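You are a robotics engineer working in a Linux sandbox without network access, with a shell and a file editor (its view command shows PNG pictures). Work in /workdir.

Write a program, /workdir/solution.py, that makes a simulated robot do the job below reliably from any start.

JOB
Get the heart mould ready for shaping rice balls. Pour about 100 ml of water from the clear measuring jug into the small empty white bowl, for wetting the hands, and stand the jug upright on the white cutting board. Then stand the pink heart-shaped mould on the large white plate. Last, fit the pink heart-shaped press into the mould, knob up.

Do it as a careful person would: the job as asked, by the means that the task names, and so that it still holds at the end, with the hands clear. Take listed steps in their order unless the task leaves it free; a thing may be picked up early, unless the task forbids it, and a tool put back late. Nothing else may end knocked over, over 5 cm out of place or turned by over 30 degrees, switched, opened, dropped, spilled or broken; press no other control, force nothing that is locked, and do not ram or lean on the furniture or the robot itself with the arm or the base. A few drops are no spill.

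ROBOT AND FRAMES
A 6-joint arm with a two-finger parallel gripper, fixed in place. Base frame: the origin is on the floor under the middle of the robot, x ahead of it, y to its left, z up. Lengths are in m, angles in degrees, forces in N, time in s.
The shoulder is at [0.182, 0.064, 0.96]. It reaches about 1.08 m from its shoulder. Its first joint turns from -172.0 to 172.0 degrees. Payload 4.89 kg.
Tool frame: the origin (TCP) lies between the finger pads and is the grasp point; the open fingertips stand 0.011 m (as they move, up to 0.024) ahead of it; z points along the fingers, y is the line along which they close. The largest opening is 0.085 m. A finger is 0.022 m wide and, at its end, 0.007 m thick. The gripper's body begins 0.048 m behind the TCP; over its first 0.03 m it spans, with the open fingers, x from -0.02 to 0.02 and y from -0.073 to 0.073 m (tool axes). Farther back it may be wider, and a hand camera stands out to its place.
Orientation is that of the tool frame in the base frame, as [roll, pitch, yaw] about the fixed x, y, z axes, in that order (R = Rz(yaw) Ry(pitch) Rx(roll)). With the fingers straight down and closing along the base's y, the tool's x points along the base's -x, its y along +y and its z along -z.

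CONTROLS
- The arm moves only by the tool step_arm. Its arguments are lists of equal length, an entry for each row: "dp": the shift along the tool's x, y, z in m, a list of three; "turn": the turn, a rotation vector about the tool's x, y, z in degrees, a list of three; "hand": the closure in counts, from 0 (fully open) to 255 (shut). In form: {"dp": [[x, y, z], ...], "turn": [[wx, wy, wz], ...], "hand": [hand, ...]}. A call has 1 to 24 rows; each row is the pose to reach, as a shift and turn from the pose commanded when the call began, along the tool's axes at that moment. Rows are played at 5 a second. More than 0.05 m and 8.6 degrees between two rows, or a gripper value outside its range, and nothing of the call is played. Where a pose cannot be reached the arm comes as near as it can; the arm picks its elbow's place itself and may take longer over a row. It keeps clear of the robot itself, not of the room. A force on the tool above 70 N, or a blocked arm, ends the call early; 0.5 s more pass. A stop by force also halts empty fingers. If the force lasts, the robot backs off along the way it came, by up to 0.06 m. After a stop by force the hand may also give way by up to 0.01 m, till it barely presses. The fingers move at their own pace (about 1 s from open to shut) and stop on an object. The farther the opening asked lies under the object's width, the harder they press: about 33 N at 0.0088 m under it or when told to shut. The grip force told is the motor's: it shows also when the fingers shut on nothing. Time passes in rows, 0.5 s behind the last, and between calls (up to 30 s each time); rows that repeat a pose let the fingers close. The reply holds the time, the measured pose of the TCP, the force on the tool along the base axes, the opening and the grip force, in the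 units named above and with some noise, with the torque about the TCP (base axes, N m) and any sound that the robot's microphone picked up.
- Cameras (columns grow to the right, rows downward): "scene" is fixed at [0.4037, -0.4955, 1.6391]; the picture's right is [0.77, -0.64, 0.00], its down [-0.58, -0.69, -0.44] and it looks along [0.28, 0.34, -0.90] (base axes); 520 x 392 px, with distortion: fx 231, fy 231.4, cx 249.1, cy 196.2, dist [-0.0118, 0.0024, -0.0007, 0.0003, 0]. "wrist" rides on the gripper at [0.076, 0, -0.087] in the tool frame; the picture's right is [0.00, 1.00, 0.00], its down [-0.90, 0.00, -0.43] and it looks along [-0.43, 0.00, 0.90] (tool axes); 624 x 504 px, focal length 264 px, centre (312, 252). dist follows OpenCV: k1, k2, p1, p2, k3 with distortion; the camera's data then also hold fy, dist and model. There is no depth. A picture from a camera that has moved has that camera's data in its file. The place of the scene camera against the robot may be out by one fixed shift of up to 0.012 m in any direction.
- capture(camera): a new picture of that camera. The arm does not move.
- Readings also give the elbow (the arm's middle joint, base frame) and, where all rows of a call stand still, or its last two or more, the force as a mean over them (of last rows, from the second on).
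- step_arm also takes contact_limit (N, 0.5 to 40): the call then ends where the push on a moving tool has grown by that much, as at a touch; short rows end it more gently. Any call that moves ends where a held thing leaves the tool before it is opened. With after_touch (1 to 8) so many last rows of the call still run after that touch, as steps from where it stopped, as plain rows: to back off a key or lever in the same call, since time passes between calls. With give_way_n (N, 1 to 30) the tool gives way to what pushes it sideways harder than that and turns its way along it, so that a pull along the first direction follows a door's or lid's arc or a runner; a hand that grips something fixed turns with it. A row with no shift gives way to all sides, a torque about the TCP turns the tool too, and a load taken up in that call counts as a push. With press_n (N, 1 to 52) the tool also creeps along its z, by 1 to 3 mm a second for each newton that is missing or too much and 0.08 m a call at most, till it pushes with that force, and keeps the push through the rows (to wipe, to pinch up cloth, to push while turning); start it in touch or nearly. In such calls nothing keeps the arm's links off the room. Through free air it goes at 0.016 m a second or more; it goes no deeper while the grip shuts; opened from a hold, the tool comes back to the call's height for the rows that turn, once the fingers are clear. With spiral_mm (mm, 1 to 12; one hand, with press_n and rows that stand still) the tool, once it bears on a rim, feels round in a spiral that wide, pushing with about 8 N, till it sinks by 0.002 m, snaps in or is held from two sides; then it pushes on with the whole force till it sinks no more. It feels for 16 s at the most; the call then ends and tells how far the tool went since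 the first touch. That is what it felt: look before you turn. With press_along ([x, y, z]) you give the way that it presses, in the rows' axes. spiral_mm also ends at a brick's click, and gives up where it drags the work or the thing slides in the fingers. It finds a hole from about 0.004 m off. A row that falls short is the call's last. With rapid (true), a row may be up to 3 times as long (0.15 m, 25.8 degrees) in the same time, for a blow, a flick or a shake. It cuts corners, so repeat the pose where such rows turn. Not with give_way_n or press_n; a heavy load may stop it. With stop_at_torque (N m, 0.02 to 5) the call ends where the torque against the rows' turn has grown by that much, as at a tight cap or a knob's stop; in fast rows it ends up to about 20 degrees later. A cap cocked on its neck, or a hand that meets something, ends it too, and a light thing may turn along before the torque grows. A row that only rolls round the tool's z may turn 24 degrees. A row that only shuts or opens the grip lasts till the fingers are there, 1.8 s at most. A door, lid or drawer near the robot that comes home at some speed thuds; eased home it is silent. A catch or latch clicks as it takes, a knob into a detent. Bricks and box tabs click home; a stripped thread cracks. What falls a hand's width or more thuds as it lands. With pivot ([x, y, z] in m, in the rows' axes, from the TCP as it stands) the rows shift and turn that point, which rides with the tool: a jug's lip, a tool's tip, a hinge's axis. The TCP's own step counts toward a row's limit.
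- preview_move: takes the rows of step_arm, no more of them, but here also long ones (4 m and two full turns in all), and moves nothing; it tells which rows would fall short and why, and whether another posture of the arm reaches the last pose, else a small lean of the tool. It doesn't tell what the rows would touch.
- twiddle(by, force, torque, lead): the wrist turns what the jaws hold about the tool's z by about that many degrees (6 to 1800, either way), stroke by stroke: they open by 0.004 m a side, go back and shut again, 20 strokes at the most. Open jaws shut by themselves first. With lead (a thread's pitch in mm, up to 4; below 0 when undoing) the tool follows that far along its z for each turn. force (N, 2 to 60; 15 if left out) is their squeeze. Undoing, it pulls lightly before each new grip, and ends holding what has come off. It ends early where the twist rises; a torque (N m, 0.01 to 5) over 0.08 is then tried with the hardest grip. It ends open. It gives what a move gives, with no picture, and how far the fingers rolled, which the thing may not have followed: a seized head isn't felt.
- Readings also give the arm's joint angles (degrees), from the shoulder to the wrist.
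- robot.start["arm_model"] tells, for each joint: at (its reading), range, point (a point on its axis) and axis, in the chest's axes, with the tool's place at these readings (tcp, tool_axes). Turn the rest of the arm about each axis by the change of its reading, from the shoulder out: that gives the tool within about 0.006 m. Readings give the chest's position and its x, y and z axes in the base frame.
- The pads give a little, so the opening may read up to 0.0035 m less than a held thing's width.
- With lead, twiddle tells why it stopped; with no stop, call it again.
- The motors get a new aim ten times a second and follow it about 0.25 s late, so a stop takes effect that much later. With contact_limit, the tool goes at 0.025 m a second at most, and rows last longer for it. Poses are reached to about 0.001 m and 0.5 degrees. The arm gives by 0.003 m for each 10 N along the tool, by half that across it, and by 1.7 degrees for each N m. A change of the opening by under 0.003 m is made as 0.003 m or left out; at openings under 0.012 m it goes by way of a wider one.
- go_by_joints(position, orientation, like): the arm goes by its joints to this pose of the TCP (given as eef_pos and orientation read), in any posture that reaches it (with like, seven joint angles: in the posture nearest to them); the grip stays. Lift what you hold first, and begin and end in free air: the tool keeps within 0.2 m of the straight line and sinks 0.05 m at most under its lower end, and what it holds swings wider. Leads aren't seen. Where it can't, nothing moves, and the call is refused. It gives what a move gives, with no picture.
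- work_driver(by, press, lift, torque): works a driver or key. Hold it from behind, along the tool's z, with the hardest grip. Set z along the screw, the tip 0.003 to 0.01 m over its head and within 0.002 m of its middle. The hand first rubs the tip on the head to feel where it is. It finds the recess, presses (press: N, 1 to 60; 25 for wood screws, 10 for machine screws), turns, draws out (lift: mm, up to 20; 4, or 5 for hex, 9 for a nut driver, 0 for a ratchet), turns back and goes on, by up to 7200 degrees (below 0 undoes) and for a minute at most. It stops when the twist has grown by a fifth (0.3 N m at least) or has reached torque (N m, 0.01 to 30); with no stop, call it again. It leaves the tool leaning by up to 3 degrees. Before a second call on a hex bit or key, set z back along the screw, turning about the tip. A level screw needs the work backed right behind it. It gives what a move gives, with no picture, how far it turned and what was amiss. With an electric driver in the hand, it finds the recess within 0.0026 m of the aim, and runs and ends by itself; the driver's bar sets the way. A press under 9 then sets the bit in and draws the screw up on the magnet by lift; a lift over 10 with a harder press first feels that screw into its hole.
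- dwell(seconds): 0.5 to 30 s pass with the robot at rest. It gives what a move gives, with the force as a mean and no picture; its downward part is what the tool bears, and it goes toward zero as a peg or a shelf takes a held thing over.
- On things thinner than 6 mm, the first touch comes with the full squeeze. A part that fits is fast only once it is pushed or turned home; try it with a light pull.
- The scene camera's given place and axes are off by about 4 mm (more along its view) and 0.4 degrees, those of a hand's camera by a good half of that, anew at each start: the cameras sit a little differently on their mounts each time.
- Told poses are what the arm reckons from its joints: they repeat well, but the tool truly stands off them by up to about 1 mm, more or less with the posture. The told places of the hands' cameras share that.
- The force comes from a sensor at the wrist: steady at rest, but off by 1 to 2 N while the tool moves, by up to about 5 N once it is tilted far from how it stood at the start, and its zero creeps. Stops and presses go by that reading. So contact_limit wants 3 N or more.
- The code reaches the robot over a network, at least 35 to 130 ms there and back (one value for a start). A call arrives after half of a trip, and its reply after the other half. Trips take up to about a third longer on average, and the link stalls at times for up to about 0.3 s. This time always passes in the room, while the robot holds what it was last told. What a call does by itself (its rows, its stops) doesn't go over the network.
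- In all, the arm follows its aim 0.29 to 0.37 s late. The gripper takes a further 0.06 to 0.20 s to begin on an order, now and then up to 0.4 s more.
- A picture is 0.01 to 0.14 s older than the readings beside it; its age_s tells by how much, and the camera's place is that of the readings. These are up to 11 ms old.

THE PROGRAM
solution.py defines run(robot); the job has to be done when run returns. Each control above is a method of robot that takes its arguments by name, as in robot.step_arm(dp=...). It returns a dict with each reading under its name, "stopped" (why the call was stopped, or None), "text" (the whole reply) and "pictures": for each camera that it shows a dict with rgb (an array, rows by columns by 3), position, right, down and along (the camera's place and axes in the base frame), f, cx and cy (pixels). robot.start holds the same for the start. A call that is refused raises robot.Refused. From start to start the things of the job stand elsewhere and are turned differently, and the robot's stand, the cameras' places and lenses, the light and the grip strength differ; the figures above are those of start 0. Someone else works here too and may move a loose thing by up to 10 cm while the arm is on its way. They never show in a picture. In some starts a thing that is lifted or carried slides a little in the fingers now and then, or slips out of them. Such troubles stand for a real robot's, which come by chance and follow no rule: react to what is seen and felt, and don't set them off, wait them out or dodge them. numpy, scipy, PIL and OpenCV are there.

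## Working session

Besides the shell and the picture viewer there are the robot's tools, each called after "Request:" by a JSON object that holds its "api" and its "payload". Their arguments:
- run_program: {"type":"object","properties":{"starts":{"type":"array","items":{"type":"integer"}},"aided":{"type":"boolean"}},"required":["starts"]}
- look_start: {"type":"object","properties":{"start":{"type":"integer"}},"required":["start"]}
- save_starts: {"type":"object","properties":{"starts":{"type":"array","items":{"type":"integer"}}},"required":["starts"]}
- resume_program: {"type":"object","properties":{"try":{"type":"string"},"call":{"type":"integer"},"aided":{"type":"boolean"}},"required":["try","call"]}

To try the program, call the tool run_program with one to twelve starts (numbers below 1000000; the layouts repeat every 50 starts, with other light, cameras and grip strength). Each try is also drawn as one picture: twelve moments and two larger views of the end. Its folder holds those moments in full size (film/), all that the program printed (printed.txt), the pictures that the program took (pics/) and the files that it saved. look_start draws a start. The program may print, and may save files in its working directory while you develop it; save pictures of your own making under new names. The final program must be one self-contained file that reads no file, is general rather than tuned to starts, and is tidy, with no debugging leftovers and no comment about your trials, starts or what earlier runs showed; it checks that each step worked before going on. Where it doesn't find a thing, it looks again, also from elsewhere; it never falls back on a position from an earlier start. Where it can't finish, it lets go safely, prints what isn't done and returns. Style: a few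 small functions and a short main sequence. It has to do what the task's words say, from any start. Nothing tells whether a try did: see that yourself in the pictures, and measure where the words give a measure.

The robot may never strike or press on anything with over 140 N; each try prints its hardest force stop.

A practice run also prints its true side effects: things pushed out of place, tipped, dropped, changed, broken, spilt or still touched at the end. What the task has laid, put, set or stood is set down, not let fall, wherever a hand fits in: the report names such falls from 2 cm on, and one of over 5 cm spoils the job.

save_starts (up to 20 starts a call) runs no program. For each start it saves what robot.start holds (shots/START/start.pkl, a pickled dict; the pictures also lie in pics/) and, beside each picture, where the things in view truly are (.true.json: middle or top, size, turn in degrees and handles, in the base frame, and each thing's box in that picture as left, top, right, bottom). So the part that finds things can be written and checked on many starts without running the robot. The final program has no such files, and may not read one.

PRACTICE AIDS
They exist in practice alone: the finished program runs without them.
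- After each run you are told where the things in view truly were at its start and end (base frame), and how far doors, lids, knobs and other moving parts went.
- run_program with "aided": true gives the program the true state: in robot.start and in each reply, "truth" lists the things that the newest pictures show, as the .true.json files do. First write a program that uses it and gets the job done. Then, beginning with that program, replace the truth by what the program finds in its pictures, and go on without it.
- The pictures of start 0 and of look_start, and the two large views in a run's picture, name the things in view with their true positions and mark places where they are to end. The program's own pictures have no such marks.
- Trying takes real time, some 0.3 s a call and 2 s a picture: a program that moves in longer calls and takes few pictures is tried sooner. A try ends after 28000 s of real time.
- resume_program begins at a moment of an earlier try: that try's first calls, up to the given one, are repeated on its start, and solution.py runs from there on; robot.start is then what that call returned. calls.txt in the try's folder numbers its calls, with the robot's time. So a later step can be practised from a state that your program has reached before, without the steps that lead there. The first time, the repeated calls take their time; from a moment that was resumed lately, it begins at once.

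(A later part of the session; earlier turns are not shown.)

```bash
cd /workdir && ls && ls runs | tail -15 && wc -l src/main.py && sed -n 1,330p src/main.py
```

```text
build.py
dev
pics
runs
shots
solution.py
src
start0
view
026_start78
026_start79
028_start101
029_start101
029_start102
029_start103
029_start109
029_start110
029_start111
029_start112
029_start113
029_start114
029_start115
029_start116
029_start76
1013 src/main.py
"""Get the heart mould ready: water into the bowl, jug onto the board, mould onto the plate, press into the mould.

Things are found by fitting models of their outlines to the wrist camera's pictures. Each step looks
again before it acts and checks its result. A step that goes wrong lets go safely and begins anew.
"""
from collections import namedtuple

import cv2
import numpy as np
from scipy.spatial.transform import Rotation

X, Y, Z = np.eye(3)
COUNTER = 0.900                                         # height of the worktop
AREA = np.array([0.63, 0.03]), np.array([0.30, 0.58])   # middle and half size of the part within reach

BOWL_RIM = 0.0592, 0.0595                               # radius, height
BOWL_INSIDE = [0.004, 0.006, 0.0214, 0.035, 0.06], [0.0, 0.0226, 0.0409, 0.0477, 0.057]   # heights, radii
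MIXING_BOWL_RIM = 0.107, 0.110
PLATE_RIM, PLATE_FLOOR = (0.0998, 0.020), 0.006
BOARD = 0.190, 0.130, 0.011                             # half length, half width, height
JUG_RIM, JUG_WATER_RADIUS = (0.0578, 0.1445), 0.0497
JUG_LIP = np.array([-0.0695, 0, 0.1415])                # from the jug's foot; its handle points along +x
JUG_TILTS = [0, 30, 60, 64, 67, 70, 73, 76, 80, 88]     # degrees, and the ml that stay in the jug at each
JUG_KEEPS = [1100, 650, 245, 192, 155, 121, 89, 61, 32, 5]
MOULD_HEIGHT = 0.036
KNOB_RADIUS, KNOB_HEIGHT = 0.0125, 0.047                # the height of its middle over the press's foot
WANTED_ML = 100

FIRST_JOINT = np.array([0.06, 0, 0.96])
ARM_LENGTH, WRIST_OFFSET, WRIST_LINK, HAND_LENGTH = 0.81, 0.1333, 0.1, 0.242
TRAVEL_HEIGHT = COUNTER + 0.21                          # the fingertips clear the jug
OPEN = 0.0853

Grip = namedtuple('Grip', 'opening gaps approach carry_height extent')
GRIPS = {'jug': Grip(0.035, (0.001, 0.009), 0.075, TRAVEL_HEIGHT, 0.13),
         'mould': Grip(0.035, (0.0015, 0.008), 0.05, COUNTER + 0.075, 0.07),
         'press': Grip(0.05, (0.019, 0.032), 0.05, COUNTER + 0.10, 0.045)}


class Setback(Exception):
    """A step went wrong in a way that is worth another try."""


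# ---------------------------------------------------------------- geometry

def turn(vector):
    return Rotation.from_rotvec(np.asarray(vector, float), degrees=True).as_matrix()


def turn_of(matrix):
    return Rotation.from_matrix(matrix).as_rotvec(degrees=True)


def rz(angle):
    return turn(np.multiply.outer(angle, Z))


def down(yaw):
    """The tool pointing down. At yaw 0 the camera is on the robot's side."""
    return rz(yaw) * [-1, 1, -1]


def wrap(angle):
    return (angle + 180) % 360 - 180


def heading(v):
    return np.degrees(np.arctan2(v[1], v[0]))


def apart(a, b):
    return np.linalg.norm(a[..., :2] - b[..., :2], axis=-1)


def at_height(xy, z=COUNTER):
    return xy[..., :2] @ np.eye(2, 3) + z * Z


def placed(points, R, t):
    """A model's points at one pose, or at each of many."""
    return points @ R.swapaxes(-1, -2) + t[..., None, :]


RING = rz(np.linspace(0, 360, 49))[:, :, 0]


def search(score, guess, reach, tries=1500, rounds=30):
    """The best row of parameters and its score: a wide scatter, then breeding from the best."""
    rng = np.random.default_rng(0)
    guess, reach = np.asarray(guess, float), np.asarray(reach, float)
    rows = guess + reach * rng.uniform(-1, 1, (tries, len(guess)))
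    scores = np.concatenate([score(part) for part in np.array_split(rows, 1 + tries // 3000)])
    step = reach / tries ** (1 / len(guess))
    for k in range(rounds):
        best = np.argsort(-scores)[:30]
        a, b, c = rows[rng.choice(best, (3, 150))]
        new = a + rng.uniform(-0.3, 0.7, (150, 1)).clip(0) * (b - c) + 0.85 ** k * step * rng.normal(size=a.shape)
        new = new.clip(guess - reach, guess + reach)
        rows, scores = np.r_[rows[best], new], np.r_[scores[best], score(new)]
    return rows[scores.argmax()], scores.max()


# ---------------------------------------------------------------- pictures

def blur(image, sigma):
    return cv2.GaussianBlur(image.astype(np.float32), (0, 0), sigma)


class View:
    """A wrist picture, its camera, and the image channels that the models are matched with."""

    def __init__(self, picture, at):
        self.at = np.array(at)
        self.axes = np.array([picture['right'], picture['down'], picture['along']])
        self.f, self.centre = picture['f'], np.array([picture['cx'], picture['cy']]) - 0.5
        rgb = picture['rgb'].astype(np.float32)
        half = len(rgb) // 2
        fingers = blur(rgb.max(2), 1) < 0.5 * np.median(rgb[:half])
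        fingers[:half + 12] = False
        fingers[len(rgb) * 4 // 5:] = True
        self.free = 1 - cv2.dilate(fingers.astype(np.float32), np.ones((7, 7)))
        self.glare = (blur(rgb.min(2), 1) > 251).astype(np.float32)
        self.light = np.log(rgb.mean(2) + 10)
        r, g, b = np.log(rgb + 10).transpose(2, 0, 1)
        self.teal = blur((g + b) / 2 - r, 1)
        self.dark_line = blur(r, 2.5) - blur(r, 0.7)
        self.red_ink = blur(self.teal, 6) - blur(self.teal, 1)
        r, g, b = (rgb / np.median(rgb[:half], (0, 1))).transpose(2, 0, 1)
        self.pink = blur(np.minimum((r + b) / 2 - g, 4 * (b - g) + 0.04).clip(0), 0.7)
        self.yellow = blur(np.minimum(r, g) - b, 1)
        dy, dx = np.gradient(blur(rgb, 1), axis=(0, 1))
        xx, yy, xy = (blur((p * q).sum(2), 1) for p, q in ((dx, dx), (dy, dy), (dx, dy)))
        weight = self.free / (xx + yy + 3 * np.median((xx + yy)[:half]) + 0.01)
        self.edges = np.dstack([(xx - yy) * weight, 2 * xy * weight])

    def pixel(self, points):
        d = (points - self.at) @ self.axes.T
        return self.centre + self.f * d[..., :2] / np.maximum(d[..., 2:], 1e-3)

    def point(self, pixel, z):
        ray = (pixel - self.centre) / self.f @ self.axes[:2] + self.axes[2]
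        return self.at + ray * (z - self.at[2]) / ray[2]

    def sample(self, image, points):
        return cv2.remap(image, np.atleast_3d(self.pixel(points)).astype(np.float32), None, cv2.INTER_LINEAR)

    def along(self, curves):
        """How well the picture's edges run along each piece of the curves, from -1 to 1."""
        step = np.diff(self.pixel(curves), axis=-2) @ [1, 1j]
        across = -(step / (abs(step) + 1e-9)) ** 2
        edge = self.sample(self.edges, (curves[:, 1:] + curves[:, :-1]) / 2)
        return edge[..., 0] * across.real + edge[..., 1] * across.imag

    def rise(self, image, points, inward, width):
        """The image's step across an outline, from `width` pixels outside it to as far inside."""
        shift = self.pixel(points + 1e-4 * inward) - self.pixel(points)
        reach = inward * 1e-4 * width / np.linalg.norm(shift, axis=-1, keepdims=True).clip(1e-3)
        return self.sample(image, points + reach) - self.sample(image, points - reach)

    def seen(self, points):
        """The weight of each point: none behind the fingers, most straight below the camera."""
        ray = self.at - points[:, :1]
        return self.sample(self.free, points) * (ray[..., 2] / np.linalg.norm(ray, axis=-1)) ** 4

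    def hide(self, points):
        """Take the pink thing within these points out of the picture."""
        cv2.fillConvexPoly(self.pink, cv2.convexHull(self.pixel(points).round().astype(np.int32)), 0)

    def patches(self, mask):
        """The places on the worktop of the mask's patches."""
        _, _, stats, middles = cv2.connectedComponentsWithStats((mask * self.free > 0.5).astype(np.uint8))
        spots = [self.point(m, COUNTER + 0.02) for m, size in zip(middles[1:], stats[1:, 4]) if size > 60]
        return [s for s in spots if (abs(s[:2] - AREA[0]) < AREA[1] + 0.05).all()]


def over_views(views, points, measure):
    """The weighted mean of a measure over those of the points that the views show."""
    seen = [v.seen(points) for v in views]
    total = sum((measure(v) * s).mean(-1) for v, s in zip(views, seen))
    return total / np.maximum(sum(s.mean(-1) for s in seen), 0.25)


def curve_fit(views, curves):
    return over_views(views, curves[:, 1:], lambda v: v.along(curves))


def mount_error(view, R, p):
    """How far the camera sits from its told place (tool frame), from where it sees the open finger pads."""
    edges = [((9.4, 45, 10), (9.4, 50.4, 10), Z), ((9.4, 42.26, 10), (-10, 42.26, 10), Z),
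             ((-10, 42.26, 10), (-10, 42.26, -24.8), -X), ((9.4, 45, 10), (9.4, 45, -24.8), Y),
             ((9.4, 50.4, -5), (9.4, 50.4, -24.8), -Y), ((9.4, 45, -24.8), (9.4, 50.4, -24.8), Z)]
    points = np.concatenate([np.linspace(a, b, 12)[1:-1] for a, b, _ in edges]) / 1000
    brighter = np.repeat([way for _, _, way in edges], 10, axis=0)
    points, brighter = (np.r_[left, left * [1, -1, 1]] for left in (points, brighter))
    error = np.zeros(3)
    for width, reach in ((1.5, 0.012), (0.8, 0.002)):
        image = blur(view.light, width)
        error, fit = search(lambda c: np.tanh(2 * view.rise(
            image, (points - c[:, None]) @ R.T + p, brighter @ R.T, width)).mean(-1), error, [reach] * 3, 9000)
    note('mount', error, fit)
    return error


# ---------------------------------------------------------------- dishes and board

def find_rim(views, rim, near=AREA[0], reach=AREA[1]):
    """The foot of a round dish with this rim, or None."""
    xy, fit = search(lambda c: curve_fit(views, at_height(c, COUNTER + rim[1])[:, None] + rim[0] * RING),
                     near[:2], reach, int(3000 + 2e5 * np.prod(reach)))
    note('rim', rim[0], xy, fit)
    return at_height(xy) if fit > 0.5 else None


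def find_board(views, near=AREA[0], reach=AREA[1]):
    """The middle of the cutting board's top and the heading of its length, or None."""
    s = np.linspace(-0.85, 0.85, 10)[:, None]
    inward = np.repeat([X, -X, Y, -Y], 10, axis=0)
    outline = (np.r_[s * Y, s * Y, s * X, s * X] - inward) * BOARD + BOARD[2] * Z

    def score(c, width):
        points, normals = placed(outline, rz(c[:, 2]), at_height(c)), inward @ rz(-c[:, 2])
        return over_views(views, points, lambda v: np.tanh(40 * v.rise(v.light, points, normals, width)))
    pose, _ = search(lambda c: score(c, 8), [*near[:2], 90], [*reach, 100], int(3000 + 3e5 * np.prod(reach)))
    pose, fit = search(lambda c: score(c, 2), pose, [0.015, 0.015, 6])
    note('board', pose, fit)
    return (at_height(pose, COUNTER + BOARD[2]), pose[2]) if fit > 0.72 else None


def bowl_volume(views, bowl):
    """Millilitres in the bowl, from the dark ring where the water meets its wall; None where glare hides it."""
    heights, radii = BOWL_INSIDE

    def ring(c):
        return at_height(c, COUNTER + c[:, 2:])[:, None] + np.interp(c[:, 2], heights, radii)[:, None, None] * RING

    def score(c):
        return np.max([np.tanh(30 * v.sample(v.dark_line, ring(c))).mean(-1) for v in views], axis=0)
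    water, fit = search(score, [*bowl[:2], 0.029], [0.002, 0.002, 0.02])
    note('bowl water', water, fit)
    if fit < 0.3:
        glare = min(v.sample(v.glare, ring(np.array([[*bowl[:2], 0.02]]))).mean() for v in views)
        return None if glare > 0.3 else 0
    depths = np.linspace(heights[0], water[2], 100)
    return 1e6 * np.pi * np.mean(np.interp(depths, heights, radii) ** 2) * np.ptp(depths)


# ---------------------------------------------------------------- jug

def jug_model():
    """The rim with its spout, the outline of the handle, and the red numbers and lines of the graduation."""
    angle = np.linspace(-180, 180, 73)
    spout = np.exp(-((180 - abs(angle)) / 21) ** 2)[:, None]
    rim = rz(angle)[:, :, 0] * (JUG_RIM[0] + 0.0115 * spout) + (JUG_RIM[1] - 0.004 * spout) * Z
    corners = np.array([[61, 10.5, 135], [93, 10.5, 131], [93, -10.5, 131], [61, -10.5, 135]]) / 1000
    handle = np.concatenate([np.linspace(a, b, 7)[:-1] for a, b in zip(corners, corners[1:])])
    heights = np.array([0.1202, 0.0937, 0.0653, 0.0352])

    def marks(heights, start, end, count):
        outward = rz(np.linspace(start, end, count))[:, :, 0]
        return np.concatenate([outward * (0.0502 + 0.066 * z) + z * Z for z in heights])
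    numbers = np.r_[marks(heights[:1], -68, -75, 5), marks(heights, -78, -90.7, 8)]
    return rim, handle, numbers, np.r_[marks(heights[:3], -93.7, -111, 7), marks([0.1073, 0.0797], -102, -111, 4)]


JUG_OUTLINE, JUG_HANDLE, JUG_INK, JUG_LINES = jug_model()
JUG_GRIP = down(56.3) @ turn(-3.8 * X), rz(-33.7) @ [0.055, 0, 0.104]    # the tool on the wall beside the handle
JUG_HELD = JUG_GRIP[0].T, -JUG_GRIP[0].T @ JUG_GRIP[1]                # the jug in the tool frame


def spot_jug(views, bowl):
    """Roughly where the jug stands, by its rim and the tinted disc of its water, or None."""
    def score(c):
        rim = at_height(c, COUNTER + JUG_RIM[1])[:, None] + JUG_RIM[0] * RING
        water = at_height(c, COUNTER + 0.03)[:, None] + JUG_WATER_RADIUS * RING
        tint = over_views(views, water, lambda v: np.tanh(40 * v.rise(v.teal, water, -RING, 4))
                          + np.tanh(30 * v.sample(v.dark_line, water)))
        return (curve_fit(views, rim) + curve_fit(views, water) + tint) / 4 - (apart(c, bowl) < 0.1)
    xy, fit = search(score, *AREA, 30000)
    note('spot', xy, fit)
    return at_height(xy) if fit > 0.2 else None


def find_jug(view, near, handle=0, reach=(0.02, 0.02, 190), least=0.36):
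    """The foot of the upright jug near a place and the heading of its handle, or None."""
    def score(c):
        R, foot = rz(c[:, 2]), at_height(c, near[2])
        rim, grip, ink = (placed(part, R, foot) for part in (JUG_OUTLINE, JUG_HANDLE, JUG_INK))
        return (0.6 * curve_fit([view], rim) + 0.2 * curve_fit([view], grip)
                + 0.2 * over_views([view], ink, lambda v: np.tanh(50 * v.sample(v.red_ink, ink))))
    pose, fit = search(score, [*near[:2], handle], reach, int(100 * reach[2]))
    note('jug', pose, fit)
    return (at_height(pose, near[2]), wrap(pose[2])) if fit > least else None


def jug_volume(views, foot):
    """Roughly how many millilitres the standing jug holds, from its water's edge seen from several places."""
    def score(c):
        ring = at_height(c, foot[2] + c[:, 2:3])[:, None] + c[:, 3, None, None] * RING
        return over_views(views, ring, lambda v: np.tanh(15 * v.rise(v.teal, ring, -RING, 1.5)))
    water, fit = search(score, [*foot[:2], 0.05, 0.051], [0.002, 0.002, 0.035, 0.003])
    note('level', water, fit)
    return 7250 * (water[2] - 0.004)


def jug_in_hand(view, R, p):
    """The pose of the held jug in the tool frame, from its graduation, and the fit. It may slide and swivel."""
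    def pose(c):
        swivel = turn(c[:, :2] @ [X, Y])
        return swivel @ JUG_HELD[0] @ rz(c[:, 2]), swivel @ JUG_HELD[1] + c[:, 3:] / 1000

    def score(c):
        ink = placed(np.r_[JUG_INK, JUG_LINES], *pose(c)) @ R.T + p
        doubt = 0.01 * ((c / [0.7, 3, 4, 1, 0.7, 30]) ** 2).sum(1)
        return np.tanh(12 * view.sample(view.red_ink, ink)).mean(-1) - doubt
    c, _ = search(score, [0, 0, 0, 0, 0, 18], [1, 8, 8, 1, 1, 24], 10000)
    c, fit = search(score, c, [1, 2, 2, 1, 1, 3], 2000, 50)
    note('jug held', c, fit)
    return tuple(part[0] for part in pose(c[None])), fit


# ---------------------------------------------------------------- mould and press

def heart(lobe, tip):
    """Points and inward normals round a heart with these radii at its lobes and at its tip (towards -y)."""
    a, b, c = 0.0173, 0.0141, 0.0295
    flank = np.arctan2(b + c, a) - np.arccos((tip - lobe) / np.hypot(a, b + c))
    angle = np.r_[np.linspace(-np.pi / 2, flank, 4)[1:-1], np.full(14, flank),
                  np.linspace(flank, np.pi - np.arccos(a / lobe), 22)[1:-1]]
    outward = rz(np.degrees(angle))[:, :, 0]
    s = np.r_[0, 0, np.linspace(0, 1, 14), np.ones(20)][:, None]
```

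```bash
cd /workdir && sed -n 330,680p src/main.py
```

```text
    s = np.r_[0, 0, np.linspace(0, 1, 14), np.ones(20)][:, None]
    points = (1 - s) * (tip * outward - c * Y) + s * (lobe * outward + [a, b, 0])
    return np.r_[points, points * [-1, 1, 1]], -np.r_[outward, outward * [-1, 1, 1]]


MOULD = *heart(0.02335, 0.0064), 0, MOULD_HEIGHT        # outline, normals, heights of the lower and upper edge
PRESS = *heart(0.01954, 0.0025), 0.00175, 0.00375


def heart_fit(view, model, R, t, width):
    """How well a heart's silhouette at each pose lies on the edge of something pink."""
    outline, inward, low, high = model
    points, inward = placed(outline, R, t), inward @ R.swapaxes(1, 2)
    faces_camera = ((points - view.at) * inward).sum(-1, keepdims=True) > 0
    points = points + R[:, None, :, 2] * np.where(faces_camera, low, high)
    step = np.tanh(view.rise(view.pink, points, inward, width) * (8 if width < 1 else 30))
    seen = view.sample(view.free, points)
    return (step * seen).mean(-1) / np.maximum(seen.mean(-1), 0.4)


def fit_heart(view, model, near):
    """The foot and the heading of an upright heart near a place, and the fit."""
    def score(c, width):
        return heart_fit(view, model, rz(c[:, 2]), at_height(c, near[2]), width)
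    pose, _ = search(lambda c: score(c, 4), [*near[:2], 0], [0.045, 0.045, 190], 12000, 15)
    pose, _ = search(lambda c: score(c, 0.8), pose, [0.004, 0.004, 6], 500, 20)
    return at_height(pose, near[2]), wrap(pose[2]), score(pose[None], 2.5)[0]


def fit_lying_press(view, near):
    """The knob of a press that lies on its side near a place, the heading from plate to knob, and the fit."""
    knob = KNOB_RADIUS * RING[:-1:6]
    stem = np.outer([0.016, 0.021, 0.026, 0.031], [-0.97, 0, 0.22])
    plate = [-0.043, 0, 0.012] + np.outer(np.linspace(-0.022, 0.022, 8), Y)
    inside = np.r_[0.7 * knob, stem, stem, plate]
    outside = np.r_[1.5 * knob[[0, 1, 2, 6, 7]], stem + 0.015 * Y, stem - 0.015 * Y, plate - 0.016 * X]

    def pinkness(points, c):
        return np.tanh(25 * view.sample(view.pink, placed(points, rz(c[:, 2]), at_height(c, near[2] + KNOB_RADIUS))))
    pose, fit = search(lambda c: pinkness(inside, c).mean(-1) - pinkness(outside, c).mean(-1),
                       [*near[:2], 0], [0.06, 0.06, 190], 20000)
    return at_height(pose, near[2] + KNOB_RADIUS), wrap(pose[2]), fit


def mould_filled(view, foot, angle):
    """Whether the press shows inside the mould, seated or not."""
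    floor = placed(0.55 * MOULD[0], rz(angle), foot)[None]
    note('mould floor', np.median(view.sample(view.pink, floor)))
    return np.median(view.sample(view.pink, floor)) > 0.09


def find_knob(view, model, foot, angle):
    """The press's knob, seen from above the heart with this pose. The press may also stand on that heart's edge."""
    outline = view.pixel(placed(model[0] + model[3] * Z, rz(angle), foot))
    cv2.polylines(view.edges, outline.reshape(2, -1, 2).round().astype(np.int32), False, 0, 7)

    def knobs(c):
        return at_height(c, foot[2] + KNOB_HEIGHT + model[3] * (c[:, 2:] > 0))[:, None]

    def score(c):
        pink = np.tanh(15 * view.sample(view.pink, knobs(c) + 0.6 * KNOB_RADIUS * RING)).mean(-1)
        return view.along(knobs(c) + KNOB_RADIUS * RING).mean(-1) + 0.3 * pink
    c, fit = search(score, [*foot[:2], 0], [0.055, 0.055, 1], 12000)
    note('knob', knobs(c[None])[0, 0] - foot, fit)
    return knobs(c[None])[0, 0]


def leaning(knob, foot):
    """The heading towards which the press leans, and its tilt."""
    return heading(knob - foot), np.degrees(np.arcsin(min(0.85, apart(knob, foot) / (knob - foot)[2])))


def press_in_hand(view, R, p, held):
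    """The pose in the tool frame of the press, given its last one, and the fit. It may roll about its knob."""
    knob = (held[1] + KNOB_HEIGHT * held[0][:, 2]) * [1, 0, 1]
    (left, tips), (right, _) = view.pixel(placed(np.array([[0.01, -0.02, 0.018], [0.01, 0.02, 0.018]]), R, p))
    view.free[int(tips):, int(left):int(right)] = 0         # the knob and the lit pads hide part of the outline

    def pose(c):
        turned = turn(c[:, :3]) @ held[0]
        return turned, knob + c[:, 3:] / 1000 - KNOB_HEIGHT * turned[:, :, 2]

    def score(c, width):
        turned, foot = pose(c)
        doubt = 0.003 * ((c / [30, 1.5, 10, 3, 0.4, 3]) ** 2).sum(1)
        return heart_fit(view, PRESS, R @ turned, foot @ R.T + p, width) - doubt
    c, _ = search(lambda c: score(c, 3), np.zeros(6), [22, 8, 14, 5, 0.5, 7], 4000, 15)
    c, _ = search(lambda c: score(c, 0.8), c, [4, 6, 5, 4, 1, 5], 2000, 50)
    note('press held', c, score(c[None], 2.5)[0])
    return tuple(part[0] for part in pose(c[None])), score(c[None], 2.5)[0]


# ---------------------------------------------------------------- the arm

def bearing(p):
    return heading(p - FIRST_JOINT)


def arm_heading(wrist):
    return bearing(wrist) - np.degrees(np.arcsin(WRIST_OFFSET / max(apart(wrist, FIRST_JOINT), 0.15)))


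def wrist_turn(p, yaw):
    """How far the last joint is turned from its middle with the tool pointing down at p."""
    return wrap(yaw - arm_heading(p))


def within_reach(p, R):
    """The point, drawn towards the robot as far as a tool with this orientation needs."""
    wrist = p - HAND_LENGTH * R[:, 2]
    plane = rz(arm_heading(wrist))
    lean = np.arctan2(plane[:, 0] @ R[:, 2], -R[2, 2])
    ahead, _, up = (wrist - FIRST_JOINT) @ plane - WRIST_LINK * np.array([np.cos(lean), 0, np.sin(lean)])
    return p - plane[:, 0] * max(0, ahead - np.sqrt(max(0, ARM_LENGTH ** 2 - up ** 2)))


def out_of_reach(p, R):
    return apart(p, within_reach(p, R))


def yaw_and_lean(p, R, limit=180):
    """An orientation as a yaw, counted the way round that the last joint can turn, and a lean."""
    yaw = heading(-R[:, 0])
    wrist = wrist_turn(p, yaw)
    middle = wrap(yaw - wrist)
    return np.r_[middle + np.clip(wrist, -limit, limit), turn_of(down(yaw).T @ R)]


class Arm:
    """The tool's pose (R, p), its moves, and the pose in the tool frame of what it holds."""

    def __init__(self, robot):
        self.robot, self.opening = robot, OPEN
        self.thing, self.held, self.least_gap = None, None, 0
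        self.read(robot.start)
        picture = robot.start['pictures']['wrist']
        view = View(picture, picture['position'])
        self.camera = self.R.T @ (view.at - self.p) + mount_error(view, self.R, self.p)
        self.camera_axes = view.axes @ self.R

    def read(self, reply):
        self.p, self.gap = np.array(reply['eef_pos']), reply['finger_gap']
        self.R = Rotation.from_euler('xyz', reply['orientation'], degrees=True).as_matrix()

    def look(self):
        picture = self.robot.capture(camera='wrist')['pictures']['wrist']
        axes = np.array([picture['right'], picture['down'], picture['along']])
        self.R = Rotation.from_matrix(axes.T @ self.camera_axes).as_matrix()
        return View(picture, self.p + self.R @ self.camera)

    def play(self, poses, feel=False):
        """Go through the poses in one call. With `feel`, stop at a touch and return True."""
        reply = self.robot.step_arm(
            dp=[(self.R.T @ (p - self.p)).tolist() for R, p in poses],
            turn=[turn_of(self.R.T @ R).tolist() for R, p in poses],
            hand=[round(255 * (1 - self.opening / OPEN))] * len(poses), **({'contact_limit': 4} if feel else {}))
        self.read(reply)
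        if self.held and (self.gap < self.least_gap or 'left the tool' in (reply['stopped'] or '')):
            raise Setback('what was held slipped')
        if not (feel and reply['stopped']) and np.linalg.norm(self.p - poses[-1][1]) > 0.012:
            raise Setback(reply['stopped'] or 'the arm fell short')
        return bool(reply['stopped'])

    def follow(self, path, rows, feel=False):
        """Go along path(0..1) in about that many rows, easing in and out."""
        parts = int(np.ceil(max(rows, 1) / 22))
        speed = np.r_[0.5, np.ones(int(np.ceil(max(rows, 1) / parts)) - 1), 0.5]
        shares = np.cumsum(speed) / speed.sum()
        return any(self.play([path((k + s) / parts) for s in shares], feel) for k in range(parts))

    def move(self, R, p, pace=1.0, via=(), feel=False):
        """Go in straight lines to a pose, or as near as the arm reaches, at a share of full speed."""
        points = np.array([self.p, *via, p])
        way = np.r_[0, np.cumsum(np.linalg.norm(np.diff(points, axis=0), axis=1) + 1e-6)]
        start, end = yaw_and_lean(self.p, self.R), yaw_and_lean(p, R, 173)

        def path(s):
            angles = start + s * (end - start)
            tool = down(angles[0]) @ turn(angles[1:])
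            point = np.array([np.interp(s * way[-1], way, c) for c in points.T])
            return tool, point if feel else within_reach(point, tool)
        samples = np.array([path(s)[1] for s in np.linspace(0, 1, 41)])
        length = 40 * np.linalg.norm(np.diff(samples, axis=0), axis=1).max()
        return self.follow(path, max(length / 0.045, np.linalg.norm(end - start) / 7.8) / pace, feel)

    def travel(self, R, p):
        """Go up, across above everything on the worktop, and down."""
        if self.p[2] < TRAVEL_HEIGHT - 0.005:
            self.move(self.R, at_height(self.p, TRAVEL_HEIGHT))
        if p[2] < TRAVEL_HEIGHT:
            self.move(R, at_height(p, TRAVEL_HEIGHT))
        self.move(R, p)

    def viewpoint(self, spot, height, R):
        """Where the tool has to be for its camera to be that high over a spot."""
        return at_height(spot, COUNTER + height) - R @ self.camera

    def look_down(self, spot, height):
        for R in down(bearing(spot) - np.array([0, 50, 100])):
            p = self.viewpoint(spot, height, R)
            if not out_of_reach(p, R):
                break
        self.travel(R, within_reach(p, R))
        return self.look()

    def fingers(self, opening):
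        self.opening = opening
        self.play([(self.R, self.p)] * 3)

    def holding_at(self, R, foot):
        """The tool's pose that puts the held thing at this pose."""
        tool = R @ self.held[0].T
        return tool, foot - tool @ self.held[1]

    def release(self):
        self.held = None
        self.fingers(self.gap + 0.014)
        self.move(self.R, self.p + 0.075 * Z, 0.5)


# ---------------------------------------------------------------- the worktop

def survey_views(arm, x):
    for y in (0.33, 0.03, -0.27):
        arm.travel(down(0) @ turn(-8 * Y), np.array([x, y, COUNTER + 0.42 - 0.6 * (x - 0.47)]))
        yield arm.look()


def outlooks(arm, near, height):
    """Views in search of a thing: from above its last place, from higher up, then of the whole worktop."""
    arm.opening = OPEN
    yield arm.look_down(near, height)
    yield arm.look_down(near, height + 0.1)
    yield from survey_views(arm, 0.47)
    yield from survey_views(arm, 0.6)


def locate(arm, name, near, height, find):
    """Search until find(view) gives a place, and have it confirmed from straight above."""
    for view in outlooks(arm, near, height):
        found = find(view)
        for tolerance in (0.035, 0.06):
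            if found and np.linalg.norm(view.at - at_height(found[0], COUNTER + height)) > tolerance:
                view = arm.look_down(found[0], height)
                found = find(view)
        if found and apart(view.at, found[0]) < 0.1:
            return found, view
    raise Setback(f'the {name} is not to be seen')


class Scene:
    """Where the things were last seen, and what is known of the water."""

    def __init__(self):
        self.bowl = self.plate = self.board = self.jug = self.mould = self.press = None
        self.clutter, self.spare_places = [], []
        self.water, self.tilt, self.poured = None, 0, 0

    def ground(self, p):
        """The point under p on the plate, the board or the worktop."""
        if apart(p, self.plate) < PLATE_RIM[0]:
            return at_height(p, COUNTER + PLATE_FLOOR)
        on_board = (abs((p - self.board[0]) @ rz(self.board[1]))[:2] < BOARD[:2]).all()
        return at_height(p, COUNTER + BOARD[2] * on_board)

    def room(self, points, but=None):
        """Each point's distance from the nearest thing that is as tall as it is high."""
        things = {'bowl': (self.bowl, 0.06, 0.062), 'jug': (self.jug, 0.105, 0.16),
                  'mould': (self.mould, 0.04, 0.043), 'press': (self.press, 0.035, 0.058)}
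        things = [thing for name, thing in things.items() if name != but] + self.clutter
        return np.min([np.where(points[..., 2] < COUNTER + top, apart(points, foot) - radius, 1)
                       for foot, radius, top in things], axis=0)

    def hand_room(self, R, p, but):
        """The least room round the fingertips, the knuckles, the camera and the wrist."""
        parts = [[0, 0.025, 0.025], [0, 0.06, -0.03], [0.1, 0.02, -0.06], [0.03, 0.04, -0.1], [-0.03, 0.04, -0.1]]
        return self.room(placed(np.r_[parts, np.multiply(parts, [1, -1, 1])], R, p), but).min()

    def spare_place(self, but):
        """A flat, free place on the worktop, where something stood before."""
        def merit(p):
            return min(self.room(p, but), 0.16, p[0] - AREA[0][0] + AREA[1][0]) - 0.1 * apart(p, getattr(self, but))
        return max(self.spare_places, key=merit)

    def best_fit(self, view, fit):
        """The best result of a fit at the pink patches that the view shows steeply enough."""
        spots = [spot for spot in view.patches(view.pink > 0.03) if apart(spot, view.at) < view.at[2] - spot[2]]
        fits = [fit(self.ground(spot)) for spot in spots]
        best = max(fits, key=lambda result: result[2], default=(None, 0, 0))
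        note('best', *best)
        return best

    def find_mould(self, view):
        """The foot and the heading of the mould, or None."""
        foot, angle, fit = self.best_fit(view, lambda spot: fit_heart(view, MOULD, spot))
        return (foot, angle) if fit > 0.72 else None

    def find_press(self, view):
        """The press's knob, its heading (if tilted: the way it leans) and its tilt, or None."""
        mould = self.find_mould(view)
        if mould:
            outline = placed(1.04 * MOULD[0], rz(mould[1]), mould[0])
            view.hide(np.r_[outline, outline + MOULD_HEIGHT * Z])
        foot, angle, fit = self.best_fit(view, lambda spot: fit_heart(view, PRESS, spot))
        if fit > 0.72:
            knob = find_knob(view, PRESS, foot, angle) if apart(foot, view.at) < 0.1 else foot
            return (knob, *leaning(knob, foot)) if apart(knob, foot) > 0.008 else (foot + KNOB_HEIGHT * Z, angle, 0)
        knob, towards, fit = self.best_fit(view, lambda spot: fit_lying_press(view, spot))
        return (knob, towards, 105) if fit > 0.55 and (fit > 0.72 or apart(knob, view.at) > 0.1) else None

    def update_plate(self, view):
        plate = find_rim([view], PLATE_RIM, self.plate, (0.11, 0.11))
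        self.plate = self.plate if plate is None else plate

    def mould_on_plate(self, view):
        self.update_plate(view)
        return apart(self.mould, self.plate) < 0.04


# ---------------------------------------------------------------- taking, carrying, setting down

def take(arm, thing, R, p, held, in_place):
    """Come down on a thing, grip it if it is still in place, and lift it. Returns the view from just above it."""
    grip = GRIPS[thing]
    arm.opening = grip.opening
    arm.travel(R, p + grip.approach * Z)
    view = arm.look()
    if not in_place(view) or arm.move(R, p, feel=True) or not in_place(arm.look()):
        raise Setback('it has moved, or something is in the way')
    arm.fingers(0)
    note('gap', arm.gap)
    if not grip.gaps[0] < arm.gap < grip.gaps[1]:
        raise Setback('the fingers missed it')
    arm.thing, arm.held, arm.least_gap = thing, (R.T @ held[0], R.T @ (held[1] - p)), 0.75 * arm.gap - 0.001
    arm.move(R, at_height(p, max(grip.carry_height, p[2] + 0.03)), 0.3)
    return view


def heart_in_place(model, R, foot):
    def check(view):
        fit = heart_fit(view, model, R[None], foot[None], 6)[0]
        note('in place', fit)
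        return fit > 0.55
    return check


def carry(arm, scene, R, p):
    """Carry the mould or the press low over the worktop and round the other things."""
    start, p, grip, s = arm.p, within_reach(p, R), GRIPS[arm.thing], np.linspace(0, 1, 12)[:, None, None]

    def points(c):
```

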